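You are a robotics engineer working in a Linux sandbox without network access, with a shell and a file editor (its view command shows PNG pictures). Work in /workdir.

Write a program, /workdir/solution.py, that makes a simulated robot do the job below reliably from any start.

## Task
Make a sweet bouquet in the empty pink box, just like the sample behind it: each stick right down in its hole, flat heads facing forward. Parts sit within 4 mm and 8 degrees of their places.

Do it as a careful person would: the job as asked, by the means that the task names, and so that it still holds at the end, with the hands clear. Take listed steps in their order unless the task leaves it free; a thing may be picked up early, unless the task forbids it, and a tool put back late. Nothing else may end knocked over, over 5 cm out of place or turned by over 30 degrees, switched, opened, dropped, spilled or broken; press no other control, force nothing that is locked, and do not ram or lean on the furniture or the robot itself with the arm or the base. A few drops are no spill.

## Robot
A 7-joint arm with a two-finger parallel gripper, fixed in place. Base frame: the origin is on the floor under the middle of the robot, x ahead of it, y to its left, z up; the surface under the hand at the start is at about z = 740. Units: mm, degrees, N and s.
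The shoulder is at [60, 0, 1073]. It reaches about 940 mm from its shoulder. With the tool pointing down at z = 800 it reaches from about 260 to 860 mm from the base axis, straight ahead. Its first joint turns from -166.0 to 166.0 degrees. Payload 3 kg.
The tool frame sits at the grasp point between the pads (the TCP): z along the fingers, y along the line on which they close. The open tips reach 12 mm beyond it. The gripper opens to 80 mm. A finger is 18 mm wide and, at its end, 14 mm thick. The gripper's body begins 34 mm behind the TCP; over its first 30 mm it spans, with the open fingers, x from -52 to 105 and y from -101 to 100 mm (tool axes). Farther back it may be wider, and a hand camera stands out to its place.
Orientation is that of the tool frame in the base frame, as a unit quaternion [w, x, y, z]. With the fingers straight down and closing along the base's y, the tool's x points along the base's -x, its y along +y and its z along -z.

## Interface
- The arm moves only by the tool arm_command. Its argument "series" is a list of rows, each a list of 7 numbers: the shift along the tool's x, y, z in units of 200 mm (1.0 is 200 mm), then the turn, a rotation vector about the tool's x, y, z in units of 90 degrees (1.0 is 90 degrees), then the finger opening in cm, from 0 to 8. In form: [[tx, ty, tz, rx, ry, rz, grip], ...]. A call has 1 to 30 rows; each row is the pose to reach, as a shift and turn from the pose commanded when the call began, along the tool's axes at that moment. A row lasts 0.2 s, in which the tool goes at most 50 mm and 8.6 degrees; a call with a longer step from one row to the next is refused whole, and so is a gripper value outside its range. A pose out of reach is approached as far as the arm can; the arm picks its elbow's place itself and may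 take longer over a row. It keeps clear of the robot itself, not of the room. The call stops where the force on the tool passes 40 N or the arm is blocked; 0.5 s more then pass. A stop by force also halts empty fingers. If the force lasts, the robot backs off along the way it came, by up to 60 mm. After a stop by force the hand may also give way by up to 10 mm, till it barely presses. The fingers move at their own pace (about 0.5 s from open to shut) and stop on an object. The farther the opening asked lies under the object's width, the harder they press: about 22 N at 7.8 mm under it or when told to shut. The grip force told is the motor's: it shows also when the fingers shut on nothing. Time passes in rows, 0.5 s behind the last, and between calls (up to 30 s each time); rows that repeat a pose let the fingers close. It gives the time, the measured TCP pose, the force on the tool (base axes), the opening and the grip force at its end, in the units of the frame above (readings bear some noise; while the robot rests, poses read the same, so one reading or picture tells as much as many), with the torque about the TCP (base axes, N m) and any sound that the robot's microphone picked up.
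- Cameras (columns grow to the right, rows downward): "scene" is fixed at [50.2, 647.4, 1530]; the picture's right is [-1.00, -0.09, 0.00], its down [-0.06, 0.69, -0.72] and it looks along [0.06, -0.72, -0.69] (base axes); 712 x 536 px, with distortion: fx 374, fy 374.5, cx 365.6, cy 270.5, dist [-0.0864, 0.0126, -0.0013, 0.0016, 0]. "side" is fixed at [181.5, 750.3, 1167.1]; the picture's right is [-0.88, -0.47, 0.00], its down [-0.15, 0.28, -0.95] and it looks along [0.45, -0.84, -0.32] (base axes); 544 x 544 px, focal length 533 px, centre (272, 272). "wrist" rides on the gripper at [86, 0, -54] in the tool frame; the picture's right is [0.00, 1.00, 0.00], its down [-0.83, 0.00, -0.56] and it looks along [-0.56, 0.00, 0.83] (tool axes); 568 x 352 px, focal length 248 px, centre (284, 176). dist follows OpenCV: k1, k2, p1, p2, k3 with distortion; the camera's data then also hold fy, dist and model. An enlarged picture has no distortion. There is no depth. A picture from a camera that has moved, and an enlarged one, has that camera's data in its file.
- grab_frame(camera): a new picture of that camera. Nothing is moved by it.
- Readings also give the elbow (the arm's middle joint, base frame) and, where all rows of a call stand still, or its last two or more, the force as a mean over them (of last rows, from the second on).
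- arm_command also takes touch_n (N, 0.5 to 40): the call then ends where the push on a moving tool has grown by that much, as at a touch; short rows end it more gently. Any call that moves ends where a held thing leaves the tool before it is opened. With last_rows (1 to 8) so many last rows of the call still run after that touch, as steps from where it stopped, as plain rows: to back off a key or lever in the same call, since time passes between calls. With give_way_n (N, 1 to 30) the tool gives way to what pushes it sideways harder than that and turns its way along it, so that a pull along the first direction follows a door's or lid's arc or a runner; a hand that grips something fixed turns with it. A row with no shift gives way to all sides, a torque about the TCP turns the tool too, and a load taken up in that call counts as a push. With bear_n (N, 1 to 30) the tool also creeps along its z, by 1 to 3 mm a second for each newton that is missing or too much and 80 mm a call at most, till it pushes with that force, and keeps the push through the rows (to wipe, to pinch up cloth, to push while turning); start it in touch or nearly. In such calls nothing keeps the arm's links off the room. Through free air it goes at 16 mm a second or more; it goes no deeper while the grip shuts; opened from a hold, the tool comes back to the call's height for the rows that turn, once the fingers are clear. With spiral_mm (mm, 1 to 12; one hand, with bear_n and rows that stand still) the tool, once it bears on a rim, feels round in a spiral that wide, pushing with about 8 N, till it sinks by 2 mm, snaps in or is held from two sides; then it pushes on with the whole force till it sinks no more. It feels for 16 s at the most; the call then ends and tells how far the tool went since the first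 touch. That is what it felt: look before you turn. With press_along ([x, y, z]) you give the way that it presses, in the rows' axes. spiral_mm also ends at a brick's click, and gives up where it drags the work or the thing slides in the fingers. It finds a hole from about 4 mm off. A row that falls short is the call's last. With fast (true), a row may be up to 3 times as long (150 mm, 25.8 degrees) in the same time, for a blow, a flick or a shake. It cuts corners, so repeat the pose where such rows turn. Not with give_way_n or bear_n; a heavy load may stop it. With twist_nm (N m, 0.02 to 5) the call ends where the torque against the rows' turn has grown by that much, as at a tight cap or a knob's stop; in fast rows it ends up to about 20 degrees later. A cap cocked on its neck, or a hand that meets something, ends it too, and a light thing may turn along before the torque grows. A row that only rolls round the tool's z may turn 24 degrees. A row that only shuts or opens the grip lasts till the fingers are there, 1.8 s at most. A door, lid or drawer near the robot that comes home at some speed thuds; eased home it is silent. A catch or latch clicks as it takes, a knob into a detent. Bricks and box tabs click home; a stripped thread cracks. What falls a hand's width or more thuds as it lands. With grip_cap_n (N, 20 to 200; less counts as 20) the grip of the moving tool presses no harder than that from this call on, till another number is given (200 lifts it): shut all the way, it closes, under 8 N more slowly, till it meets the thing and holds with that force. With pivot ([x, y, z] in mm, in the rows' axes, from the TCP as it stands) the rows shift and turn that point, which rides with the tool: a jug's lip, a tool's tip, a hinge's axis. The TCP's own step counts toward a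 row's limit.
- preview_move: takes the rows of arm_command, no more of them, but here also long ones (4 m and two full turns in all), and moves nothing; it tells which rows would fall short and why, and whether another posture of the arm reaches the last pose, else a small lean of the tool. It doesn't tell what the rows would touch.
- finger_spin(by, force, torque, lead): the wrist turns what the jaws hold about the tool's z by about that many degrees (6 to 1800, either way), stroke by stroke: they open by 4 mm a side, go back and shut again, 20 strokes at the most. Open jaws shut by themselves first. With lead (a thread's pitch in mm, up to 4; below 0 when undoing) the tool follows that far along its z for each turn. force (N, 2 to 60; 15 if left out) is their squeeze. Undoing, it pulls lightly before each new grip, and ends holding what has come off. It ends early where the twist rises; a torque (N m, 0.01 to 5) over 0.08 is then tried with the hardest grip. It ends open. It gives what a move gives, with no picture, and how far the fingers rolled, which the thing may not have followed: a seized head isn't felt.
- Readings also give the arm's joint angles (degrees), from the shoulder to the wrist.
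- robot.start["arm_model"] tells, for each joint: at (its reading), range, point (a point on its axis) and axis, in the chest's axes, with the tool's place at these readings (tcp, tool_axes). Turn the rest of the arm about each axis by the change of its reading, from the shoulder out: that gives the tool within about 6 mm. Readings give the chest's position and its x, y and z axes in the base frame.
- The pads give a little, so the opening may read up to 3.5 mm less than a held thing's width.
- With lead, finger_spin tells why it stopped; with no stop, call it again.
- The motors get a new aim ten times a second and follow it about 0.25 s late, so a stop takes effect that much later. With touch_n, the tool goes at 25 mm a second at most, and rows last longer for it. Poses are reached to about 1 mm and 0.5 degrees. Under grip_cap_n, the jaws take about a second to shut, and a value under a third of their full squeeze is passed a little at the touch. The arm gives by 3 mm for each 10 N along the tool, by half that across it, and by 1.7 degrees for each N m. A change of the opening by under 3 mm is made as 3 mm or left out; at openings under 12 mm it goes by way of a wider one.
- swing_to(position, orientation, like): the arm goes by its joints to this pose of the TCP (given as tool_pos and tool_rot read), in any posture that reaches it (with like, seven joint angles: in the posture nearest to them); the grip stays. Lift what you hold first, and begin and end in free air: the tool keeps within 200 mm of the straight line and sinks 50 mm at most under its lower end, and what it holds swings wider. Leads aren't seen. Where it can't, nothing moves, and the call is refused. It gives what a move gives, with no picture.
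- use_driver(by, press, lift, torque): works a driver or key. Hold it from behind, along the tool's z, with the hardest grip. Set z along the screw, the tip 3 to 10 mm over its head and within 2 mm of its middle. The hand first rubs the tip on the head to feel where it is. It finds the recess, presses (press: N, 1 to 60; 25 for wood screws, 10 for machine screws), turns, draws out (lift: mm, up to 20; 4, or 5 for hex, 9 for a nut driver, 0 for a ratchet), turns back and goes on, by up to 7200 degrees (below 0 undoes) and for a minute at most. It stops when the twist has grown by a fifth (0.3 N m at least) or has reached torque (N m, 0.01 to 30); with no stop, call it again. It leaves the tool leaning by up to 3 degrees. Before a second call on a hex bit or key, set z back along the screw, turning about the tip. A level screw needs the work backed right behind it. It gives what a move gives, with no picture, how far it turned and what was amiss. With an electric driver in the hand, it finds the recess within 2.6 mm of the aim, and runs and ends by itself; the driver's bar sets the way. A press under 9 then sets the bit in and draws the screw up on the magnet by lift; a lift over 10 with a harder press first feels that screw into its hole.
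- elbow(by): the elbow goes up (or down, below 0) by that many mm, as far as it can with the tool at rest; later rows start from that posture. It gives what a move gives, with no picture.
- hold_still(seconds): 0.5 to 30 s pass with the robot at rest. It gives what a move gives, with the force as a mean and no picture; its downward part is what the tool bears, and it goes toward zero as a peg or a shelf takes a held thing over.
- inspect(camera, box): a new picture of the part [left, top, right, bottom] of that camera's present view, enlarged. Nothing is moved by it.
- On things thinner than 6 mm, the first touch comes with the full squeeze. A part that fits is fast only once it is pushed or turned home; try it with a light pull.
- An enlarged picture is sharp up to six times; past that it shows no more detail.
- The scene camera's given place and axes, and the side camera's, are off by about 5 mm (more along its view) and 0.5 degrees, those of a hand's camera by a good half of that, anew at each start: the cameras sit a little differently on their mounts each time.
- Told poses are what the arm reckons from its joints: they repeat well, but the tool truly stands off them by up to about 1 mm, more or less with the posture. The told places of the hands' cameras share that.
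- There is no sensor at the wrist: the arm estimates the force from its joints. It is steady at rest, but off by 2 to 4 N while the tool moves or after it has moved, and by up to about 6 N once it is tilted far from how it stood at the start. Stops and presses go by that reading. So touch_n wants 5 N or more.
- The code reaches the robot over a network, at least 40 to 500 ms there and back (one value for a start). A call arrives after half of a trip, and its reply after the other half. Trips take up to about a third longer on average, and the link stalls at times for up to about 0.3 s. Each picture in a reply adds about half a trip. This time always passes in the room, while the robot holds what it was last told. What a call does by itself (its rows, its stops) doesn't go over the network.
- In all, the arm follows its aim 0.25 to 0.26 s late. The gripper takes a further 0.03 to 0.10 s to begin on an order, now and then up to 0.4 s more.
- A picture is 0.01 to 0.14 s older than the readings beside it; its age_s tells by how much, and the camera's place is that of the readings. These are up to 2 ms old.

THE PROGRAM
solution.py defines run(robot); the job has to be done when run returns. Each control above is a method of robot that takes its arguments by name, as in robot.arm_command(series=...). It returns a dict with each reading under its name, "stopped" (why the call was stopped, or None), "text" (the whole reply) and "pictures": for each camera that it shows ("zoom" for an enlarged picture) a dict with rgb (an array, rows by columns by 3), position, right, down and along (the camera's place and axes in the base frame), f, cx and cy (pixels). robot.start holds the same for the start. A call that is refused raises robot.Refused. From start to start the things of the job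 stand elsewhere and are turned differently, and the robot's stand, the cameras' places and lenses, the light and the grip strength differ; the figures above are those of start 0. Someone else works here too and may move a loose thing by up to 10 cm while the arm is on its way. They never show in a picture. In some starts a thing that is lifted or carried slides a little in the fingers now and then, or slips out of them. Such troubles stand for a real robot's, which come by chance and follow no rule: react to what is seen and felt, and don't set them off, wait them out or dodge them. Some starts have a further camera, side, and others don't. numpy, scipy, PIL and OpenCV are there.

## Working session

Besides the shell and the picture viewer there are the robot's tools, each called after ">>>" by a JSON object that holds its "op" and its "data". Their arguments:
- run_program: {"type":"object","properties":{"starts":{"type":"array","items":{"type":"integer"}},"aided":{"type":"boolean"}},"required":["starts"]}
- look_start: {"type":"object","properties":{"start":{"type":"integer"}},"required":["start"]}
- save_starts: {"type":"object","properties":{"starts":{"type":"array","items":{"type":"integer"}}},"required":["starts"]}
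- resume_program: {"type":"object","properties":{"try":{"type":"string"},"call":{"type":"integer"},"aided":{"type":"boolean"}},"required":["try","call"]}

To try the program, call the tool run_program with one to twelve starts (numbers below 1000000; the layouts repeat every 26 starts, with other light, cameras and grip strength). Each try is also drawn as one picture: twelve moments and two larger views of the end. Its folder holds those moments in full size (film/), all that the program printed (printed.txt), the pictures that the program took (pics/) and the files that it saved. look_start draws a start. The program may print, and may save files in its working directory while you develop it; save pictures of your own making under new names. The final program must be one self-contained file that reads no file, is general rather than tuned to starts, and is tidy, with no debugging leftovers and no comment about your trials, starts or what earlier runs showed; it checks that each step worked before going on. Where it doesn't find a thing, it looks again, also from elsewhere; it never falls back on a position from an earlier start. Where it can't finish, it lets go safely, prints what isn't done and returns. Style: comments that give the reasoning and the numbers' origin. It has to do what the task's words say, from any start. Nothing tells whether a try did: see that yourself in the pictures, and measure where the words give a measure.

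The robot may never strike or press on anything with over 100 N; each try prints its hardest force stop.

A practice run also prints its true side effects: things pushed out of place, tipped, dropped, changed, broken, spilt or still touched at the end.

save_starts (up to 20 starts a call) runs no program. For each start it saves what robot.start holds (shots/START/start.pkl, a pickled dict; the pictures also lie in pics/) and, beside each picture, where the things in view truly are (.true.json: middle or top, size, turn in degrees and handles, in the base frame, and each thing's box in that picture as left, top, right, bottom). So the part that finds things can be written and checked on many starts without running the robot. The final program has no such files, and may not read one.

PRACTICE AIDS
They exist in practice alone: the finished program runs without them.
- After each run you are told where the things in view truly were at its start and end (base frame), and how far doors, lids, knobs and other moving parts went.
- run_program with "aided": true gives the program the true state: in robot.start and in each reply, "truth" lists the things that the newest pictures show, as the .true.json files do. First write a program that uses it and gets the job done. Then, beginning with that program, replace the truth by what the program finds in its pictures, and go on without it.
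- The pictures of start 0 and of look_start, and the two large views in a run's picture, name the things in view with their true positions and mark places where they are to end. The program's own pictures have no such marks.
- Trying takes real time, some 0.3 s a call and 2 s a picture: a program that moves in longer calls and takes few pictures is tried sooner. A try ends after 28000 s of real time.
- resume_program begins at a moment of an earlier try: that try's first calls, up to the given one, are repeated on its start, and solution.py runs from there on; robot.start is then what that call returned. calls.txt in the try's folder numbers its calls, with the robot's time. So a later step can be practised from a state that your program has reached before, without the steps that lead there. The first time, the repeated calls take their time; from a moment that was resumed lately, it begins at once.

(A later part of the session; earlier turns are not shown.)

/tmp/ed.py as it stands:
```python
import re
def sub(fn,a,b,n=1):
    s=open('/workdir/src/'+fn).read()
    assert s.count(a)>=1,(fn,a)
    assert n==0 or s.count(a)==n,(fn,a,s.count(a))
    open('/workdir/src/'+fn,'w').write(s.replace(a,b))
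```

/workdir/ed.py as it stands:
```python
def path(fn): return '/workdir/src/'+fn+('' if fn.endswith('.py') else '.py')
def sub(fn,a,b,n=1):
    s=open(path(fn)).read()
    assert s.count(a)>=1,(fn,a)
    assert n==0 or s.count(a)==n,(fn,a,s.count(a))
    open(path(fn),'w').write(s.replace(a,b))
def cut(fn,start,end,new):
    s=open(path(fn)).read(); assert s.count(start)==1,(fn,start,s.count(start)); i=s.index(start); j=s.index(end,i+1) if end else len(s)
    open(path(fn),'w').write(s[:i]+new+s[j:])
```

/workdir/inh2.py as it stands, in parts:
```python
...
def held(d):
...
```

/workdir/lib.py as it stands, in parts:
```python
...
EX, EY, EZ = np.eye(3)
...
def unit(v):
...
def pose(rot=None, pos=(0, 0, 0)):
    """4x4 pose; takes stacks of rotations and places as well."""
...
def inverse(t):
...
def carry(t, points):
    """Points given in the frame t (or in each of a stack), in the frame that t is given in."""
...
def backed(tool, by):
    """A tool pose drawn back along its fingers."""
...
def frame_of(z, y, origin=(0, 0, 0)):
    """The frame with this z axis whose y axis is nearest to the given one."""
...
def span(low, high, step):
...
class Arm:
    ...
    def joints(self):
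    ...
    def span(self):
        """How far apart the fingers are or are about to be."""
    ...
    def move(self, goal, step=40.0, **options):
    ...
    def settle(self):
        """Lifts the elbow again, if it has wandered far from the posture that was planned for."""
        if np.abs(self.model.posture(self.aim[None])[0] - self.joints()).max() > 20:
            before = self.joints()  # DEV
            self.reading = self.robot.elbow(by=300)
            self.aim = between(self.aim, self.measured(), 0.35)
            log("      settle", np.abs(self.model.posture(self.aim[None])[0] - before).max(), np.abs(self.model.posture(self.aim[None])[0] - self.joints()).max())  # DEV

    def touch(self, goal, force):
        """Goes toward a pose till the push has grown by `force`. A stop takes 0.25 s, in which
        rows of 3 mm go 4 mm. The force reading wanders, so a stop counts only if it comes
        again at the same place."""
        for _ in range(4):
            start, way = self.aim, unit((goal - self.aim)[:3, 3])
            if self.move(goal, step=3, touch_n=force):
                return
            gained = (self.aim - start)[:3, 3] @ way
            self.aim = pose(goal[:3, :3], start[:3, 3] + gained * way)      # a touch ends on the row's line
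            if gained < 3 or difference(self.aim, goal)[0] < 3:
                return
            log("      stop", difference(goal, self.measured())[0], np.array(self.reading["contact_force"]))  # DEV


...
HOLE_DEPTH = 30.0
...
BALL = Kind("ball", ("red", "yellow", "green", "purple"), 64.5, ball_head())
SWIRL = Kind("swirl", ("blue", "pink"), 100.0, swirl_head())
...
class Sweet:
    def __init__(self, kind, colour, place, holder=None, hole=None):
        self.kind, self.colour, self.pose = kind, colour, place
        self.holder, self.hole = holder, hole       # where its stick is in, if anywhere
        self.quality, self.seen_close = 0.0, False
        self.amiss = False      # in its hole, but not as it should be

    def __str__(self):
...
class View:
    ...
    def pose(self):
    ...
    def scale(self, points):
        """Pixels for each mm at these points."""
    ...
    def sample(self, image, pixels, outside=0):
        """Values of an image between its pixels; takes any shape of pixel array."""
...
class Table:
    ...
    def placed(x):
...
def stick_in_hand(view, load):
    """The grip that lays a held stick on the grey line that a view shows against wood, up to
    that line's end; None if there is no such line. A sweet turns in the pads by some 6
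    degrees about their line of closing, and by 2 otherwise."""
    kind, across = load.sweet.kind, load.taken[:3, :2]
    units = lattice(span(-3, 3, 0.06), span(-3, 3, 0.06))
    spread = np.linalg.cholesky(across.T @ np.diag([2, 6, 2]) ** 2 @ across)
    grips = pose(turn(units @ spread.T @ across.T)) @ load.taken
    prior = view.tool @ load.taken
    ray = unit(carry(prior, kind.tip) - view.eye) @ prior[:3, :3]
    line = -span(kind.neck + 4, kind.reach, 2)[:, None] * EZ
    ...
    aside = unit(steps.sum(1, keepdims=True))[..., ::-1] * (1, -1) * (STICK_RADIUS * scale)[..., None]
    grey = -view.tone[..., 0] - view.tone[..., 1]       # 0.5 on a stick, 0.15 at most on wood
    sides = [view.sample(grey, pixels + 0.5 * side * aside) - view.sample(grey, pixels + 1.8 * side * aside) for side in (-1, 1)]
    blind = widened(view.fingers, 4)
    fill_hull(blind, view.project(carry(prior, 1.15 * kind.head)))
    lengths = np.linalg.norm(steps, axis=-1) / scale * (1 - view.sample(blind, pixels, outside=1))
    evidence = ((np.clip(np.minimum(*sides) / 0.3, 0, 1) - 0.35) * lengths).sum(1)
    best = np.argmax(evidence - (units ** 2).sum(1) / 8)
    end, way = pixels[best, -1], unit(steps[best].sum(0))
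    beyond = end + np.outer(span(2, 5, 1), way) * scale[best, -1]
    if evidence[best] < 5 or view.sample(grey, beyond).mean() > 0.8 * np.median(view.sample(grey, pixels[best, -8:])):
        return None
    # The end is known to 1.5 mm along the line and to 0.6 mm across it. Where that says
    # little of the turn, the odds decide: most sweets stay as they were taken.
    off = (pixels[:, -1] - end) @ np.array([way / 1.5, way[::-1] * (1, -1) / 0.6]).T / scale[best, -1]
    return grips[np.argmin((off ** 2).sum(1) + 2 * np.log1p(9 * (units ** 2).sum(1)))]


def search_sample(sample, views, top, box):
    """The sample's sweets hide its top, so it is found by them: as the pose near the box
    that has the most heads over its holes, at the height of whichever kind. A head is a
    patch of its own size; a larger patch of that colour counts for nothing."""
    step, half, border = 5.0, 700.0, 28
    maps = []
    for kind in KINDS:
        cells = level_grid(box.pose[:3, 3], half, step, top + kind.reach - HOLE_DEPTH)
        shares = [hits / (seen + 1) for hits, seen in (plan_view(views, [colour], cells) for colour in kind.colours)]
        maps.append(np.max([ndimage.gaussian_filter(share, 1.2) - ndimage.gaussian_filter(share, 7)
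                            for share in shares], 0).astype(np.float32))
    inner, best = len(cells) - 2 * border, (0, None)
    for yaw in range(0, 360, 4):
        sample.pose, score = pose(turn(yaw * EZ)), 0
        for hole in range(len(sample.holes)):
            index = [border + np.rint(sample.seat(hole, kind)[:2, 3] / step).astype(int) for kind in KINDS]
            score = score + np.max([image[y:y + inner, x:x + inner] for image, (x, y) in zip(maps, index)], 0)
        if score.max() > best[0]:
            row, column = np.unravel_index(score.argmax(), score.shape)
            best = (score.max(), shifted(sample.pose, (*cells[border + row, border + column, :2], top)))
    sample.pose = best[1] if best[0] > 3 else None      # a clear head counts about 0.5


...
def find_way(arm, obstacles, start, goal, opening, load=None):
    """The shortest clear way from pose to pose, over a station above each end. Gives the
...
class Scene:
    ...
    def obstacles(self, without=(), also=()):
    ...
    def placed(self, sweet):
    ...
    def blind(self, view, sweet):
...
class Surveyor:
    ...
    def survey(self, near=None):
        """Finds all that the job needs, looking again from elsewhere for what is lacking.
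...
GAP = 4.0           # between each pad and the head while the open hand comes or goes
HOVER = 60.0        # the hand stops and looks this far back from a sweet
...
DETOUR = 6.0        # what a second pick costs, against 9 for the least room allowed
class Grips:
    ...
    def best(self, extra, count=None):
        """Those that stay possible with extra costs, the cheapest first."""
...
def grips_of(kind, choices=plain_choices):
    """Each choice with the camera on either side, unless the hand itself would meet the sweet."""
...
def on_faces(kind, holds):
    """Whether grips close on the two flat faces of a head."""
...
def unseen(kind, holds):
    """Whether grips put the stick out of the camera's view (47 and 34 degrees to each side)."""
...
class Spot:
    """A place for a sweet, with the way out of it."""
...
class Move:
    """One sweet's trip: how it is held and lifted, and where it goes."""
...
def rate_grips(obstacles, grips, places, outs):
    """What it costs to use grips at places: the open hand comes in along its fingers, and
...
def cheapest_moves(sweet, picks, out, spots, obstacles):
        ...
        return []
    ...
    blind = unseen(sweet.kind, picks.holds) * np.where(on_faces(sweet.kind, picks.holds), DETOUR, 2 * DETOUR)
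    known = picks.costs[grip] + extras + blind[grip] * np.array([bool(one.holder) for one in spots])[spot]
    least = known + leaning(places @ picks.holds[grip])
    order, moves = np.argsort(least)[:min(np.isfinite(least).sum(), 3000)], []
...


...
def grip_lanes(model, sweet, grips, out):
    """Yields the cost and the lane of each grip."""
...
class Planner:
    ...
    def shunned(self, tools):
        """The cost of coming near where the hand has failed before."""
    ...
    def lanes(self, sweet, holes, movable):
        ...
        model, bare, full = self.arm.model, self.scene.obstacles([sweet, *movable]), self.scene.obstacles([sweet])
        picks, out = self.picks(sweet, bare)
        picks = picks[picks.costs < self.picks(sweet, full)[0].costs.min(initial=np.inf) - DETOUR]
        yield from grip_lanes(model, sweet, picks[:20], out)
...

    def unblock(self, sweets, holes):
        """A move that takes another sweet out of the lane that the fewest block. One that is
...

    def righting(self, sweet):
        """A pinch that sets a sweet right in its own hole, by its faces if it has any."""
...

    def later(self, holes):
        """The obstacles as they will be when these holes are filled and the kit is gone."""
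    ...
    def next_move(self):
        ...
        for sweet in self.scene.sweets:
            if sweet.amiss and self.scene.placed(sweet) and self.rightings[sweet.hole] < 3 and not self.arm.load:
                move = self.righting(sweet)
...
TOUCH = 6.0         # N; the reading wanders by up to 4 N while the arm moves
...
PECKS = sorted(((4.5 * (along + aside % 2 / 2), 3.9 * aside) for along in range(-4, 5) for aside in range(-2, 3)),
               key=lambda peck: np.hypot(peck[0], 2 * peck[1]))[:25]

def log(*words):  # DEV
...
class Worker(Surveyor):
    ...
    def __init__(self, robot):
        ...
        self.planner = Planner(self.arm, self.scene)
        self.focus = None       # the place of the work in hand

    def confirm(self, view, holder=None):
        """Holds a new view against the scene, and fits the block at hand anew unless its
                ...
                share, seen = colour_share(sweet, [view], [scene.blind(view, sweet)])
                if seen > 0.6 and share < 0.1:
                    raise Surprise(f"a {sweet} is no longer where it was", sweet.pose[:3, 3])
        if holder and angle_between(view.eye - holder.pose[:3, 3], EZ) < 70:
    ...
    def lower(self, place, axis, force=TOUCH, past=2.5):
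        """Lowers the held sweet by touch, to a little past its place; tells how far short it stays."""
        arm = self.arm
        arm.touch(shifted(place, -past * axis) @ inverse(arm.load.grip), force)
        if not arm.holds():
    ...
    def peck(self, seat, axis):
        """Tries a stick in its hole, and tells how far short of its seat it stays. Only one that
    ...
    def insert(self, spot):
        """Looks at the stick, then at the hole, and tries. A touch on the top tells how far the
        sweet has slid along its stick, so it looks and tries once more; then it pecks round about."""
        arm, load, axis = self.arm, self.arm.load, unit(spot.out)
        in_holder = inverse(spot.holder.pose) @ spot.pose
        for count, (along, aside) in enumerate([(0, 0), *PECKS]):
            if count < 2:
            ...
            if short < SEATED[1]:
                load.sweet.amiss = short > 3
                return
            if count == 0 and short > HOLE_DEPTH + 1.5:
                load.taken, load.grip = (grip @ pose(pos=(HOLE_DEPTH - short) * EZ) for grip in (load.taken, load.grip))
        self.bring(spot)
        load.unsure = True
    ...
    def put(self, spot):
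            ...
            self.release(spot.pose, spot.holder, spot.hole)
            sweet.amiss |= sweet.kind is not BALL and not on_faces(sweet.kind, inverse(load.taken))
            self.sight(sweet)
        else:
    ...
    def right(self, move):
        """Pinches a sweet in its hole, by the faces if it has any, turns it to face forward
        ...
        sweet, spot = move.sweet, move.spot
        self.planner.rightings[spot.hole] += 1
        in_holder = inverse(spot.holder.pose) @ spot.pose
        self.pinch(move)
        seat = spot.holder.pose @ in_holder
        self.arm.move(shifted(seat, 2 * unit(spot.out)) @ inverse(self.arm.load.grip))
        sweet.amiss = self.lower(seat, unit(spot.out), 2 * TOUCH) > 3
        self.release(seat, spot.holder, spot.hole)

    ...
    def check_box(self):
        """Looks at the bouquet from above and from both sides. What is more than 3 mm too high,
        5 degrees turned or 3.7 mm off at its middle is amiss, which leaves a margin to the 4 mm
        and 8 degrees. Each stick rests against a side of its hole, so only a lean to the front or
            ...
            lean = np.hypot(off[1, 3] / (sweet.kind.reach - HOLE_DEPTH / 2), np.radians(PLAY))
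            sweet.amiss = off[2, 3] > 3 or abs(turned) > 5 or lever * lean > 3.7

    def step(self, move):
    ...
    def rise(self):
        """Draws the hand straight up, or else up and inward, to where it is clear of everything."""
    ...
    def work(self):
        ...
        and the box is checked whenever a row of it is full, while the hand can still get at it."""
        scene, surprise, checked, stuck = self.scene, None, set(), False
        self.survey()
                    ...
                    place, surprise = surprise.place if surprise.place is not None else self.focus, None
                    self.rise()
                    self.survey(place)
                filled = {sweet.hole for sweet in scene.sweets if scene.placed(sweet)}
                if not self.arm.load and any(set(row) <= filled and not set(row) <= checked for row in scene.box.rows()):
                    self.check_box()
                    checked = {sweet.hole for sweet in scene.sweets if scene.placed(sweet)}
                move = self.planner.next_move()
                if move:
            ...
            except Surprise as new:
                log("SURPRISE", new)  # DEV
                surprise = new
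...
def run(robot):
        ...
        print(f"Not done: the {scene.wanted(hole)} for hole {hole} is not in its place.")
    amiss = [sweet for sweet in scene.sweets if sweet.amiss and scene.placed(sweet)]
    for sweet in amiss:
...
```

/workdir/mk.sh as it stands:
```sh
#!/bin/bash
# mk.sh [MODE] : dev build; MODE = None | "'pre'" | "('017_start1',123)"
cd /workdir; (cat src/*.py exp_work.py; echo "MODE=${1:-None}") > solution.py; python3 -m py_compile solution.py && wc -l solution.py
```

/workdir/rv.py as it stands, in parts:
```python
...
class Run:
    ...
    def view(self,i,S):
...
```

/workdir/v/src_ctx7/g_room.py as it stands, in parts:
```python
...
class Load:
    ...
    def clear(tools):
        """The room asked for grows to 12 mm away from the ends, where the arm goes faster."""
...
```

```bash
cd /workdir && cp -r src v/src_ctx8 && cat > t.py <<'E'
from ed import *
cut('f_sweets','    end, way = pixels[best, -1], unit(steps[best].sum(0))','\n\ndef search_sample','''    if evidence[best] < 5:
        return None
    last = np.flatnonzero(lengths[best] > 0)[-1]
    end, way = pixels[best, last], unit(steps[best].sum(0))
    beyond = end + np.outer(span(2, 5, 1), way) * scale[best, last]
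    ends = (not view.sample(blind, beyond, outside=1).any()
            and view.sample(grey, beyond).mean() < 0.8 * np.median(view.sample(grey, pixels[best, -8:])))
    # The line is known to 0.6 mm and its end, if that is seen, to 1.5 mm. Where this says
    # little of the turn, the odds decide: most sweets stay as they were taken.
    off = (pixels[:, last] - end) @ np.array([ends * way / 1.5, way[::-1] * (1, -1) / 0.6]).T / scale[best, last]
    return grips[np.argmin((off ** 2).sum(1) + 2 * np.log1p(9 * (units ** 2).sum(1)))]
''')
sub('f_sweets','''    """The grip that lays a held stick on the grey line that a view shows against wood, up to
    that line's end; None if there is no such line.''','''    """The grip that lays a held stick on the grey line that a view shows against wood;
    None if there is no such line.''')
sub('b_arm','def touch(self, goal, force):','def touch(self, goal, force, step=3.0):')
sub('b_arm','self.move(goal, step=3, touch_n=force)','self.move(goal, step, touch_n=force)')
sub('j_work',"@ inverse(arm.load.grip), force)","@ inverse(arm.load.grip), force, step=1.5)")
sub('j_work',"key=lambda peck: np.hypot(peck[0], 2 * peck[1]))[:25]","key=lambda peck: np.hypot(peck[0], 2 * peck[1]))[:13]")
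sub('j_work','''sweet has slid along its stick, so it looks and tries once more; then it pecks round about."""''','''sweet has slid along its stick, so it looks and tries once more; then it pecks round about.
        If the top seems to sink meanwhile, the stick is folding over, and more pecks are no use."""''')
sub('j_work','''        in_holder = inverse(spot.holder.pose) @ spot.pose
        for count, (along''','''        in_holder, top = inverse(spot.holder.pose) @ spot.pose, 0
        for count, (along''')
sub('j_work','''                load.sweet.amiss = short > 3
                return
            if count == 0 and short > HOLE_DEPTH + 1.5:
                load.taken, load.grip = (grip @ pose(pos=(HOLE_DEPTH - short) * EZ) for grip in (load.taken, load.grip))
''','''                load.sweet.fault = short / 3
                return
            self.checked.difference_update(self.checked if spot.holder is self.scene.box else ())
            if count == 0 and short > HOLE_DEPTH + 1.5:
                load.taken, load.grip = (grip @ pose(pos=(HOLE_DEPTH - short) * EZ) for grip in (load.taken, load.grip))
            elif short < top - 3:
                break
            else:
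                top = max(top, short)
''')
sub('j_work',"self.checked.difference_update(self.checked if spot.holder is self.scene.box else ())","self.checked.clear()")
sub('j_work',"        self.focus = None       # the place of the work in hand\n","        self.focus = None       # the place of the work in hand\n        self.checked = set()    # holes of the box that were looked at, with no mishap since\n")
sub('j_work','''                if seen > 0.6 and share < 0.1:
''','''                if seen > 0.8 and share < 0.1 and not sweet.doubted:
                    sweet.doubted = True
''')
sub('j_work',"            sweet.amiss |= sweet.kind is not BALL and not on_faces(sweet.kind, inverse(load.taken))\n",
"            if sweet.kind is not BALL and not on_faces(sweet.kind, inverse(load.taken)):\n                sweet.fault = max(sweet.fault, 1.1)     # only a grip on its faces squares a head\n")
sub('j_work',"        sweet.amiss = self.lower(seat, unit(spot.out), 2 * TOUCH) > 3\n","        sweet.fault = self.lower(seat, unit(spot.out), 2 * TOUCH) / 3\n")
sub('j_work',"        self.planner.rightings[spot.hole] += 1\n","        self.planner.rightings[spot.hole] += 1\n        self.checked.discard(spot.hole)\n")
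sub('j_work',"            sweet.amiss = off[2, 3] > 3 or abs(turned) > 5 or lever * lean > 3.7\n","            sweet.fault = max(off[2, 3] / 3, abs(turned) / 5, lever * lean / 3.7)\n        self.checked = {sweet.hole for sweet in scene.sweets if scene.placed(sweet)}\n")
sub('j_work',"at its middle is amiss, which","at its middle is at fault, which")
sub('j_work',"scene, surprise, checked, stuck = self.scene, None, set(), False","scene, surprise, stuck = self.scene, None, False")
sub('j_work',"not set(row) <= checked for row","not set(row) <= self.checked for row")
sub('j_work',"                    checked = {sweet.hole for sweet in scene.sweets if scene.placed(sweet)}\n                move","                move")
sub('j_work',"                    self.rise()\n                    self.survey(place)","                    self.checked.clear()\n                    self.rise()\n                    self.survey(place)")
sub('c_things',"        self.amiss = False      # in its hole, but not as it should be\n","        self.fault = 0.0        # how badly it stands in its hole: over 1 is worth a pinch, over 1.5 is wrong\n        self.doubted = False    # one picture has missed it here, but a closer look did not\n")
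sub('k_run',"    amiss = [sweet for sweet in scene.sweets if sweet.amiss and scene.placed(sweet)]","    amiss = [sweet for sweet in scene.sweets if sweet.fault > 1.25 and scene.placed(sweet)]")
cut('i_plan','    def righting(self, sweet):','    def later(self','''    def pinches(self, sweet, obstacles):
        """The seat nearest to how a sweet stands in its hole, and the grips that set it right
        there: on its faces, if it has any."""
        seat, grips = self.scene.box.seat(sweet.hole, sweet.kind), grips_of(sweet.kind)
        if sweet.kind is BALL:
            seat = frame_of(seat[:3, 2], sweet.pose[:3, 1], seat[:3, 3])
        else:
            seat = frame_of(seat[:3, 2], seat[:3, 1] * np.sign(seat[:3, 1] @ sweet.pose[:3, 1]), seat[:3, 3])
            grips = grips[on_faces(sweet.kind, grips.holds)]
        return seat, grips.best(np.maximum(*(rate_grips(obstacles, grips, place, 2 * EZ) for place in (sweet.pose, seat)))
                                + self.shunned(sweet.pose @ grips.holds), 6)

    def righting(self, sweet):
        """A pinch that sets a sweet right. If it is plainly wrong and hemmed in, its neighbours
        have to make way."""
        seat, grips = self.pinches(sweet, self.scene.obstacles([sweet]))
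        for hold, width, cost in zip(grips.holds, grips.widths, grips.costs):
            if find_way(self.arm, self.scene.obstacles(), self.arm.aim, backed(sweet.pose @ hold, HOVER), width + 2 * GAP):
                return Move(sweet, hold, width, 2 * EZ, Spot(seat, self.scene.box, sweet.hole), cost)
        return self.unblock([sweet], []) if sweet.fault > 1.5 else None

''')
sub('i_plan','''        picks, out = self.picks(sweet, bare)
        picks = picks[picks.costs''','''        if self.scene.placed(sweet):
            yield from grip_lanes(model, sweet, self.pinches(sweet, bare)[1], 2 * EZ)
            return
        picks, out = self.picks(sweet, bare)
        picks = picks[picks.costs''')
sub('i_plan',"if sweet.amiss and self.scene.placed(sweet)","if sweet.fault > 1 and self.scene.placed(sweet)")
sub('i_plan','''    known = picks.costs[grip] + extras + blind[grip] * np.array([bool(one.holder) for one in spots])[spot]
''','''    # a long stick that is not held squarely may miss its hole, which does less harm in a stand
    shaky = 2 * DETOUR * (sweet.kind.reach > SWIRL.reach) * ~on_faces(sweet.kind, picks.holds)
    names = np.array([one.holder.name if one.holder else "table" for one in spots])[spot]
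    known = picks.costs[grip] + extras + blind[grip] * (names != "table") + shaky[grip] * (names == "box")
''')
sub('b_arm',"self.joints()).max() > 20:","self.joints()).max() > 30:")
E
python3 t.py && grep -n amiss src/*.py *.py | grep -v "^solution\|^lib\|^t.py" | cut -c1-160; cat dev.py | head -40; cat plansim.py
```

```text
src/k_run.py:20:    amiss = [sweet for sweet in scene.sweets if sweet.fault > 1.25 and scene.placed(sweet)]
src/k_run.py:21:    for sweet in amiss:
src/k_run.py:23:    if scene.pattern and not scene.unfilled() and not amiss:
exp_work.py:16:        flags=[(s.amiss,s.seen_close) for s in sc.sweets+sc.pattern],aim=S.arm.aim,opening=S.arm.opening,reading={k:v for k,v in S.arm.reading.it
exp_work.py:29:        s=sw(*e); s.amiss,s.seen_close=f; (sc.pattern if s.holder is sc.sample else sc.sweets).append(s)
import glob,pickle,sys,time
src=''.join(open(f).read() for f in sorted(glob.glob('/workdir/src/*.py')))
import os
if not os.environ.get('DEV_NOBUILD'): open('/workdir/lib.py','w').write(src)
from lib import *
import lib
np.set_printoptions(precision=1,suppress=True,linewidth=170)
def mont(ims,n,fn='v/a.png',scale=1):
    ims=list(ims); h=max(i.shape[0] for i in ims); w=max(i.shape[1] for i in ims)
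    ims=[np.pad(i,((0,h-i.shape[0]),(0,w-i.shape[1]),(0,0))) for i in ims]
    while len(ims)%n: ims.append(np.zeros_like(ims[0]))
    m=np.vstack([np.hstack(ims[i:i+n]) for i in range(0,len(ims),n)])[:,:,::-1]
    if scale!=1: m=cv2.resize(m,None,fx=scale,fy=scale,interpolation=cv2.INTER_AREA)
    cv2.imwrite(fn,m)
PAL=dict(wood=(90,70,40),dark=(40,20,20),white=(220,220,220),gold=(200,150,0),yellow=(255,255,0),red=(255,0,0),pink=(255,130,200),purple=(140,0,220),blue=(0,80,255),green=(0,200,0),orange=(255,120,0))
def labels(v):
    im=np.zeros_like(v.rgb)
    for k,c in PAL.items(): im[v.mask(k)>0]=c
    im[v.hidden>0]=im[v.hidden>0]//2+np.array([0,60,60],np.uint8)
    return im
def load8(s):
    st,out=pickle.load(open(f'runs/008_start{s}/survey.pkl','rb'))
    cam=Camera(W["start"]["pictures"]["wrist"]); return st,cam,[View(o[3],cam,80) for o in out]

def draw(v,sweets,k=2,im=None):
    im=cv2.resize(v.rgb if im is None else im,None,fx=k,fy=k,interpolation=cv2.INTER_CUBIC)
    for s in sweets:
        if not v.frames(s.pose[:3,3],120): continue
        P,n=head_outline(v,s)
        for p in v.project(carry(s.pose,np.r_[P,span(-s.kind.reach+(30 if s.holder else 0),-s.kind.neck,6)[:,None]*EZ])): cv2.circle(im,tuple(int(c) for c in np.clip((p+.5)*k-.5,-9999,9999).round()),1,(0,255,255),-1)
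    return im
def crop(v,s,half=36,size=240,im=None):
    k=size/(2*half*v.scale(s.pose[:3,3])); big=draw(v,[s],k,im); p=((v.project(s.pose[:3,3])+.5)*k).astype(int)
    big=np.pad(big,((size,size),(size,size),(0,0))); return big[p[1]+size//2:p[1]+size//2+size,p[0]+size//2:p[0]+size//2+size]

def loadw(d,views=True):
    W=pickle.load(open(f'runs/{d}/world.pkl','rb')); cam=Camera(W["start"]["pictures"]["wrist"]); cam.wood=W['wood']; cam.error=W['error']; cam.calibrated=True
    return W,cam,[View(p,cam,o) for p,o in W['pics']] if views else None

import json
import sys; sys.path.insert(0,'/workdir')
from dev import *
class R: pass
def desc(m):
    if isinstance(m,Drag): return f"{str(m.sweet):13s} DRAG {m.by[:2]} lean {angle_between(m.tool[:3,2],-EZ):.0f} cost {m.cost:.1f}"
    t0=m.sweet.pose@m.hold; t1=m.spot.pose@m.hold
    c=np.abs(m.hold[:3,1]); fam='stick' if m.width<5 else 'ball' if m.sweet.kind is BALL else 'face' if c[1]>.9 else 'long' if c[2]>.9 else 'edge'
    src='loose' if not m.sweet.holder else m.sweet.holder.name
    return f"{str(m.sweet):13s} {src:5s}->{m.spot.holder.name if m.spot.holder else 'table':5s} {m.spot.hole} {fam} tilt {angle_between(m.hold[:3,2],-EZ):.0f} lean {angle_between(t0[:3,2],-EZ):.0f},{angle_between(t1[:3,2],-EZ):.0f} cost {m.cost:.1f}"
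def sim(d,verbose=True):
    sc,W=scene_of(d); r=R(); r.start=W['start']; arm=Arm(r); arm.aim=W['aim']; arm.robot=None
    P=Planner(arm,sc); T=time.time(); n=0; log=[]
    while n<40 and time.time()-T<520:
        t=time.time(); arm.reading={'joint angles':arm.model.posture(arm.aim[None])[0][0]}
        pickle.dump(P,open(f'/workdir/v/ps/{d.split("start")[1]}_{n}.pkl','wb')); m=P.next_move()
        if not m: break
        log.append(f'{n:2d} '+desc(m)+f' {time.time()-t:.1f}s'); n+=1
        if isinstance(m,Drag):
            m.sweet.pose=m.place; P.detours[str(m.sweet)]+=1; arm.aim=shifted(m.tool,m.by+HOVER*EZ); continue
        s=m.sweet; s.pose,s.holder,s.hole=m.spot.pose,m.spot.holder,m.spot.hole
        if s.holder is not sc.box: P.detours[str(s)]+=1
        if not s.holder and s.kind is BALL: s.pose=pose(swing(s.pose[:3,2],unit(s.pose[:3,2]*(1,1,0))+.19*EZ)@s.pose[:3,:3],s.pose[:3,3]-EZ)
        arm.aim=backed(s.pose@m.hold,HOVER)
    if sc.unfilled(): log.append(f'STUCK {sc.unfilled()} '+str([(str(s),s.holder and s.holder.name,s.pose[:3,3],len(P.picks(s,sc.obstacles([s]))[0])) for s in sc.kit()]))
    print('==',d,n,'moves',round(time.time()-T),'s')
    for l in log:
        if verbose or 'STUCK' in l or '->box' not in l or float(l.split('cost ')[1].split()[0])>9: print('  ',l)
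if __name__=='__main__':
    for n in sys.argv[2:]: sim(WORLDS[int(n)],sys.argv[1]=='v'); sys.stdout.flush()
```

```bash
cd /workdir && sed -i 's/s\.amiss/s.fault/g' exp_work.py && cat > t.py <<'E'
from inh2 import *
for d in ('026_start7','026_start11'):
  last=None
  for i,S,v,T in held(d):
    L=v.load; kind=L.sweet.kind
    if last is not None and np.allclose(last,L.taken): continue
    last=L.taken
    g=stick_in_hand(v,L)
    print(i,kind.name,L.width,-L.taken[:3,2],None if g is None else carry(g,kind.tip)-carry(L.taken,kind.tip))
E
python3 t.py
```

```text
1 toffee 57.0 [ 0. -1. -0.] [1.5 0.3 1.8]
11 ball 27.105862564531755 [-0.  0.  1.] [ 0.4  2.  -0. ]
15 ball 27.105862564531755 [ 0.1 -0.2  1. ] [ 2.1  0.1 -0.2]
19 ball 27.105862564531755 [ 0.3 -0.   1. ] [ 0.4 -0.  -0.1]
23 ball 27.105862564531755 [-1. -0.  0.] None
27 ball 27.105862564531755 [-0.1  0.2  1. ] [ 0.4 -0.1  0.1]
34 ball 27.105862564531755 [ 0.7 -0.   0.7] [0. 0. 0.]
38 ball 27.105862564531755 [-0.  0.  1.] [ 0.4 -0.3 -0. ]
71 swirl 40.0 [ 0.3 -0.   1. ] [-0.6 -0.2  0.2]
76 swirl 12.0 [-0. -0.  1.] [-1.4  0.7 -0. ]
80 swirl 12.0 [-0.  0.  1.] [ 1.4  0.7 -0. ]
84 swirl 40.0 [-0.9 -0.3  0.2] [ 0.7 -0.5  1.7]
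88 swirl 12.0 [-0. -0.  1.] [-2.1  0.9 -0. ]
95 star 12.000000000000004 [-0.  0.  1.] [-0.   0.6 -0. ]
99 toffee 14.0 [-0.  0.  1.] [ 0.9 -0.3 -0. ]
103 star 12.000000000000004 [-0.  0.  1.] [ 2.7  0.3 -0. ]
107 bow 45.0 [ 0.3 -0.   1. ] [ 0.9  0.3 -0.2]
114 toffee 33.0 [ 0.7 -0.   0.7] [-0.   0.9 -0. ]
140 toffee 4.5 [-1. -0.  0.] [ 0.  -0.4  0. ]
152 toffee 14.0 [-0. -0.  1.] [ 0.   0.9 -0. ]
156 toffee 33.0 [ 0.8 -0.   0.6] [-0.   2.1 -0. ]
172 toffee 33.0 [ 0.8 -0.   0.6] [-0.   0.9 -0. ]
183 toffee 33.0 [ 1. -0.  0.] None
186 toffee 14.0 [-0.  0.  1.] [ 1.9 -0.3 -0. ]
4 ball 27.105862564531755 [-0.  0.  1.] [-0.4  2.6 -0.1]
8 ball 27.105862564531755 [-0.  0.  1.] [ 3.1  2.2 -0.1]
12 ball 27.105862564531755 [-0.1  0.2  1. ] [-1.3  0.7 -0.3]
16 ball 27.105862564531755 [ 0.3 -0.   1. ] [ 2.9 -0.  -0.8]
20 ball 27.105862564531755 [-0.8 -0.5  0.3] None
24 ball 27.105862564531755 [-0.  0.  1.] [ 3.1 -0.1 -0.1]
34 star 12.000000000000004 [-0.  0.  1.] [ 0.9  0.6 -0. ]
38 swirl 40.0 [ 0.3 -0.   1. ] [-5.   2.2  1.1]
43 star 12.000000000000004 [-0.  0.  1.] [ 1.8  0.9 -0. ]
47 star 12.000000000000004 [-0.  0.  1.] [ 0.9  0.  -0. ]
51 swirl 12.0 [ 0.9 -0.   0.5] None
57 swirl 40.0 [ 0.3 -0.   1. ] [ 0.6  0.4 -0.2]
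62 swirl 12.0 [-0.  0.  1.] [ 1.3  0.9 -0. ]
69 swirl 40.0 [0.7 0.5 0.6] [-2.  -3.2  4.1]
76 toffee 14.0 [-0.  0.  1.] [-0.9 -0.3 -0. ]
80 star 12.000000000000004 [-0.  0.  1.] [ 1.8  0.  -0. ]
84 bow 45.0 [ 0.3 -0.   1. ] [-0.   0.1 -0. ]
91 star 12.000000000000004 [-0.  0.  1.] [ 0.9  0.6 -0. ]
95 toffee 57.0 [-0.  1.  0.] [ 1.2 -0.3  1.7]
106 toffee 33.0 [-0.9 -0.   0.3] None
111 toffee 57.0 [-0. -1.  0.] [0.9 0.2 1.2]
121 toffee 57.0 [-0. -1.  0.] [ 0.6 -0.   0.9]
```

```bash
cd /workdir && ./mk.sh
```

```text
2701 solution.py
```

>>> {"op": "run_program", "data": {"starts": [106,107,108,109], "aided": true}}

```text
start 106: the program ran to its end; ended at 1131 s after 524 calls; force stops 0; side effects: none; picture: runs/027_start106/film.png
truly, at the start (base frame, mm): bouquet box middle [646.0, 58.0, 762.0], turned 79.0 degrees; ball lollipop middle [523.0, 403.0, 785.0], turned -84.0 degrees; ball lollipop middle [541.0, 256.0, 785.0], turned -84.0 degrees; swirl lollipop middle [667.0, 488.0, 746.0], turned 72.0 degrees; bow pick middle [593.0, 337.0, 774.0], turned -83.0 degrees; swirl lollipop middle [602.0, 263.0, 806.0], turned -84.0 degrees; toffee pick middle [551.0, 322.0, 810.0], turned 117.0 degrees; star pick middle [654.0, 342.0, 828.0], turned -84.0 degrees; toffee pick middle [690.0, 245.0, 747.0], turned 121.0 degrees; ball lollipop middle [542.0, -108.0, 785.0], turned -90.0 degrees; ball lollipop middle [542.0, -182.0, 785.0], turned -90.0 degrees; ball lollipop middle [417.0, -237.0, 749.0], turned -10.0 degrees; swirl lollipop middle [606.0, -108.0, 806.0], turned -90.0 degrees; swirl lollipop middle [606.0, -256.0, 806.0], turned -90.0 degrees; star pick middle [665.0, -109.0, 828.0], turned -90.0 degrees; toffee pick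 middle [709.0, -354.0, 747.0], turned 127.0 degrees
truly, at the end (base frame, mm): bouquet box middle [646.0, 58.0, 762.0], turned 79.0 degrees; ball lollipop middle [656.0, 16.0, 793.0], turned -10.0 degrees; ball lollipop middle [648.0, -22.0, 792.0], turned 132.0 degrees; swirl lollipop middle [635.0, 85.0, 815.0], turned 79.0 degrees; bow pick middle [694.0, 49.0, 783.0], turned -101.0 degrees; swirl lollipop middle [642.0, 128.0, 813.0], turned -101.0 degrees; toffee pick middle [591.0, 19.0, 839.0], turned 79.0 degrees; star pick middle [617.0, 158.0, 833.0], turned 79.0 degrees; toffee pick middle [601.0, 70.0, 840.0], turned 80.0 degrees; ball lollipop middle [663.0, 57.0, 794.0], turned -97.0 degrees; ball lollipop middle [677.0, 133.0, 792.0], turned 24.0 degrees; ball lollipop middle [669.0, 95.0, 793.0], turned 96.0 degrees; swirl lollipop middle [618.0, -6.0, 813.0], turned -101.0 degrees; swirl lollipop middle [626.0, 37.0, 815.0], turned -100.0 degrees; star pick middle [583.0, -24.0, 833.0], turned -100.0 degrees; toffee pick middle [610.0, 115.0, 839.0], turned 79.0 degrees
t 1239 pics 136 steps 25 surprises 0 unfilled [] TRUE worst [3.6 3.  1. ] [] The bouquet is made: 15 sweets stand as in the sample.

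start 107: the program ran to its end; ended at 1356 s after 559 calls; force stops 0; side effects: none; picture: runs/027_start107/film.png
truly, at the start (base frame, mm): bouquet box middle [478.0, 373.0, 762.0], turned -135.0 degrees; ball lollipop middle [202.0, 672.0, 785.0], turned -52.0 degrees; ball lollipop middle [291.0, 554.0, 785.0], turned -52.0 degrees; swirl lollipop middle [250.0, 708.0, 806.0], turned -52.0 degrees; bow pick middle [296.0, 650.0, 774.0], turned -52.0 degrees; swirl lollipop middle [342.0, 592.0, 806.0], turned -52.0 degrees; toffee pick middle [299.0, 745.0, 831.0], turned -52.0 degrees; star pick middle [345.0, 686.0, 828.0], turned -52.0 degrees; toffee pick middle [388.0, 628.0, 831.0], turned -52.0 degrees; ball lollipop middle [552.0, 268.0, 785.0], turned -42.0 degrees; ball lollipop middle [608.0, 219.0, 785.0], turned -42.0 degrees; ball lollipop middle [535.0, 90.0, 753.0], turned 32.0 degrees; swirl lollipop middle [786.0, 389.0, 746.0], turned -176.0 degrees; swirl lollipop middle [776.0, 224.0, 782.0], turned -130.0 degrees; star pick middle [635.0, 359.0, 828.0], turned -42.0 degrees; toffee pick middle [813.0, 274.0, 747.0], turned -4.0 degrees
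truly, at the end (base frame, mm): bouquet box middle [478.0, 373.0, 762.0], turned -135.0 degrees; ball lollipop middle [495.0, 413.0, 793.0], turned -76.0 degrees; ball lollipop middle [522.0, 441.0, 792.0], turned 101.0 degrees; swirl lollipop middle [506.0, 380.0, 815.0], turned 46.0 degrees; bow pick middle [444.0, 407.0, 783.0], turned 45.0 degrees; swirl lollipop middle [442.0, 314.0, 813.0], turned 46.0 degrees; toffee pick middle [508.0, 339.0, 840.0], turned 45.0 degrees; star pick middle [446.0, 275.0, 833.0], turned -134.0 degrees; toffee pick middle [546.0, 375.0, 839.0], turned 46.0 degrees; ball lollipop middle [467.0, 383.0, 794.0], turned -7.0 degrees; ball lollipop middle [411.0, 329.0, 792.0], turned -122.0 degrees; ball lollipop middle [438.0, 356.0, 793.0], turned -121.0 degrees; swirl lollipop middle [537.0, 411.0, 813.0], turned 46.0 degrees; swirl lollipop middle [472.0, 345.0, 815.0], turned -135.0 degrees; star pick middle [576.0, 407.0, 833.0], turned -135.0 degrees; toffee pick middle [477.0, 306.0, 839.0], turned -135.0 degrees
t 1413 pics 136 steps 27 surprises 2 unfilled [] TRUE worst [3.5 3.  1. ] [] The bouquet is made: 15 sweets stand as in the sample.

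start 108: the program ran to its end; ended at 1367 s after 506 calls; force stops 0; side effects: none; picture: runs/027_start108/film.png
truly, at the start (base frame, mm): bouquet box middle [614.0, 72.0, 762.0], turned 130.0 degrees; ball lollipop middle [542.0, 424.0, 785.0], turned -97.0 degrees; ball lollipop middle [524.0, 277.0, 785.0], turned -97.0 degrees; swirl lollipop middle [602.0, 416.0, 806.0], turned -97.0 degrees; bow pick middle [594.0, 343.0, 774.0], turned -97.0 degrees; swirl lollipop middle [586.0, 270.0, 806.0], turned -97.0 degrees; toffee pick middle [663.0, 408.0, 831.0], turned -97.0 degrees; star pick middle [654.0, 334.0, 828.0], turned -97.0 degrees; toffee pick middle [742.0, 260.0, 747.0], turned -147.0 degrees; ball lollipop middle [542.0, -108.0, 785.0], turned -90.0 degrees; ball lollipop middle [542.0, -182.0, 785.0], turned -90.0 degrees; ball lollipop middle [464.0, -148.0, 753.0], turned -117.0 degrees; swirl lollipop middle [684.0, -286.0, 746.0], turned 83.0 degrees; swirl lollipop middle [606.0, -256.0, 806.0], turned -90.0 degrees; star pick middle [666.0, -109.0, 828.0], turned -90.0 degrees; toffee pick middle [791.0, -17.0, 747.0], turned 14.0 degrees
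truly, at the end (base frame, mm): bouquet box middle [614.0, 72.0, 762.0], turned 130.0 degrees; ball lollipop middle [653.0, 52.0, 793.0], turned -136.0 degrees; ball lollipop middle [678.0, 22.0, 792.0], turned -39.0 degrees; swirl lollipop middle [587.0, 81.0, 815.0], turned -49.0 degrees; bow pick middle [650.0, 103.0, 783.0], turned -50.0 degrees; swirl lollipop middle [646.0, 10.0, 813.0], turned -50.0 degrees; toffee pick middle [610.0, 5.0, 839.0], turned -50.0 degrees; star pick middle [519.0, 113.0, 833.0], turned -50.0 degrees; toffee pick middle [548.0, 80.0, 839.0], turned 130.0 degrees; ball lollipop middle [626.0, 84.0, 794.0], turned 128.0 degrees; ball lollipop middle [576.0, 143.0, 792.0], turned -117.0 degrees; ball lollipop middle [601.0, 114.0, 793.0], turned 145.0 degrees; swirl lollipop middle [559.0, 114.0, 813.0], turned 130.0 degrees; swirl lollipop middle [618.0, 44.0, 815.0], turned 130.0 degrees; star pick middle [639.0, -28.0, 833.0], turned 130.0 degrees; toffee pick middle [577.0, 45.0, 840.0], turned 130.0 degrees
t 1521 pics 127 steps 24 surprises 0 unfilled [] TRUE worst [3.6 3.  1. ] [] The bouquet is made: 15 sweets stand as in the sample.

start 109: the program ran to its end; ended at 1412 s after 600 calls; force stops 0; side effects: none; picture: runs/027_start109/film.png
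truly, at the start (base frame, mm): bouquet box middle [494.0, 572.0, 762.0], turned -123.0 degrees; ball lollipop middle [216.0, 731.0, 785.0], turned -48.0 degrees; ball lollipop middle [316.0, 621.0, 785.0], turned -48.0 degrees; swirl lollipop middle [262.0, 771.0, 806.0], turned -48.0 degrees; bow pick middle [311.0, 717.0, 774.0], turned -48.0 degrees; swirl lollipop middle [362.0, 662.0, 806.0], turned -48.0 degrees; toffee pick middle [308.0, 811.0, 831.0], turned -48.0 degrees; star pick middle [357.0, 756.0, 828.0], turned -48.0 degrees; toffee pick middle [406.0, 702.0, 831.0], turned -48.0 degrees; ball lollipop middle [566.0, 342.0, 785.0], turned -45.0 degrees; ball lollipop middle [632.0, 216.0, 753.0], turned -144.0 degrees; ball lollipop middle [734.0, 209.0, 753.0], turned 135.0 degrees; swirl lollipop middle [611.0, 387.0, 806.0], turned -45.0 degrees; swirl lollipop middle [746.0, 452.0, 746.0], turned -23.0 degrees; star pick middle [654.0, 428.0, 828.0], turned -45.0 degrees; toffee pick middle [757.0, 324.0, 831.0], turned -45.0 degrees
truly, at the end (base frame, mm): bouquet box middle [494.0, 571.0, 762.0], turned -123.0 degrees; ball lollipop middle [459.0, 546.0, 793.0], turned 82.0 degrees; ball lollipop middle [524.0, 647.0, 792.0], turned -24.0 degrees; swirl lollipop middle [520.0, 583.0, 815.0], turned 57.0 degrees; bow pick middle [454.0, 598.0, 783.0], turned 57.0 degrees; swirl lollipop middle [545.0, 620.0, 813.0], turned -123.0 degrees; toffee pick middle [560.0, 587.0, 839.0], turned -123.0 degrees; star pick middle [483.0, 468.0, 833.0], turned -123.0 degrees; toffee pick middle [532.0, 543.0, 840.0], turned 57.0 degrees; ball lollipop middle [481.0, 579.0, 794.0], turned 119.0 degrees; ball lollipop middle [437.0, 515.0, 792.0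], turned -162.0 degrees; ball lollipop middle [502.0, 614.0, 793.0], turned 161.0 degrees; swirl lollipop middle [470.0, 506.0, 813.0], turned -123.0 degrees; swirl lollipop middle [495.0, 542.0, 815.0], turned 57.0 degrees; star pick middle [584.0, 623.0, 833.0], turned 57.0 degrees; toffee pick middle [507.0, 505.0, 839.0], turned -123.0 degrees
t 1430 pics 147 steps 30 surprises 0 unfilled [] TRUE worst [3.3 4.  0. ] [] The bouquet is made: 15 sweets stand as in the sample.
```

```bash
cd /workdir && cat > lg.sh <<'E'
#!/bin/bash
# lg.sh RUN... : short digest of logs
for d in "$@"; do echo "== $d"; python3 - "$d" <<'P'
import sys,re
L=open(f'/workdir/runs/{sys.argv[1]}/log.txt').read().splitlines(); steps=[]
for l in L:
    if l.startswith('#') or not steps: steps.append([])
    steps[-1].append(l)
for s in steps:
    downs=[l.split()[1] for l in s if l.startswith('   down')]
    odd=[l[:170] for l in s if l.startswith(('SURPRISE','SURVEY','Not','Stopped','While','Trace')) or 'Error' in l]
    h=s[0]; cost=float(h.split('cost ')[1].split()[0]) if 'cost ' in h else 0
    if odd or len(downs)>2 or cost>25 or re.search(r'box(\d+)->',h): print(re.sub(r' call \d+| plan 0s','',h)[:110] if h.startswith('#') else '','|',' '.join(downs)); [print('    ',o) for o in odd]
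P
done
E
chmod +x lg.sh; ./lg.sh 027_start106 027_start107 027_start108 027_start109
```

```text
== 027_start106
 | 
     SURVEY pics 0 35 253 s lacking [] ['pink swirl [705. 476. 745.] q0.95', 'orange toffee [737. 272. 746.] q0.80', 'orange toffee [ 752. -321.  746.] q0.84', 'yellow ball [ 
#1 pic 39 plan 17s orange toffee loose->table None edge tilt 90 lean 0,0 cost 34.5 | 7.0
#9 pic 73 blue swirl box6->box 6 face tilt 0 lean 14,12 cost 0.0 | -0.0
#21 pic 126 plan 6s orange toffee loose->stand 8 edge tilt 75 lean 15,75 cost 27.8 | -2.3 -2.3
== 027_start107
 | 
     SURVEY pics 0 29 248 s lacking [] ['pink swirl [746. 250. 782.] q0.94', 'blue swirl [784. 429. 746.] q0.90', 'yellow ball [548.  69. 753.] q0.78', 'orange toffee [810. 21
#0 pic 29 plan 4s red ball stand6->box 5 ball tilt 15 lean 16,29 cost 0.5 | 
     SURPRISE the hand found no way with a red ball
     SURVEY [407.7 324.8 818.3] pics 31 36 32 s lacking [] ['pink swirl [745. 250. 782.] q0.94', 'blue swirl [784. 429. 746.] q0.90', 'yellow ball [548.  69. 753.] q0.78', 'or
#3 pic 43 plan 2s green ball stand0->box 3 ball tilt 0 lean 1,2 cost 0.0 | 
     SURPRISE the arm was stopped on its way (stopped in row 24: the held thing left the tool; the commanded pose is now the measured one)
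     SURVEY [453.5 357.9 872.3] pics 44 49 25 s lacking [] ['pink swirl [745. 250. 782.] q0.94', 'blue swirl [784. 429. 746.] q0.90', 'yellow ball [548.  69. 753.] q0.78', 'or
#10 pic 75 pink swirl box8->box 8 face tilt 0 lean 4,4 cost 0.0 | -0.3
#11 pic 76 plan 7s blue swirl loose->table None stick tilt 105 lean 15,15 cost 37.7 | 5.9
#13 pic 83 blue swirl box6->box 6 face tilt 45 lean 31,33 cost 1.6 | 0.1
== 027_start108
 | 
     SURVEY pics 0 32 296 s lacking [] ['orange toffee [713. 307. 747.] q0.69', 'yellow ball [ 441. -135.  753.] q0.70', 'orange toffee [805. -71. 747.] q0.66', 'blue swirl [ 
#0 pic 32 plan 12s orange toffee DRAG [-10.  17.] lean 10 cost 42.5 | 
#7 pic 62 plan 10s orange toffee loose->stand 0 long tilt 90 lean 10,90 cost 25.6 | -1.1
#8 pic 66 plan 8s orange toffee DRAG [ 16. -89.] lean 30 cost 44.5 | 
#12 pic 81 blue swirl box9->box 9 face tilt 0 lean 14,12 cost 0.0 | 0.3
#14 pic 86 plan 38s orange toffee loose->stand 1 long tilt 90 lean 20,90 cost 34.2 | -1.3
== 027_start109
 | 
     SURVEY pics 0 27 160 s lacking [] ['pink swirl [762. 489. 746.] q0.76', 'yellow ball [751. 226. 754.] q0.71', 'red ball [616. 237. 754.] q0.70']
#3 pic 41 plan 21s red ball loose->table None stick tilt 105 lean 18,21 cost 25.4 | 2.3
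#11 pic 74 plan 16s pink swirl loose->table None stick tilt 90 lean 0,0 cost 35.3 | 5.8
#13 pic 81 pink swirl box8->box 8 face tilt 0 lean 6,4 cost 0.0 | 0.2
#25 pic 132 orange toffee box12->box 12 face tilt 0 lean 4,2 cost 0.0 | -0.1
```

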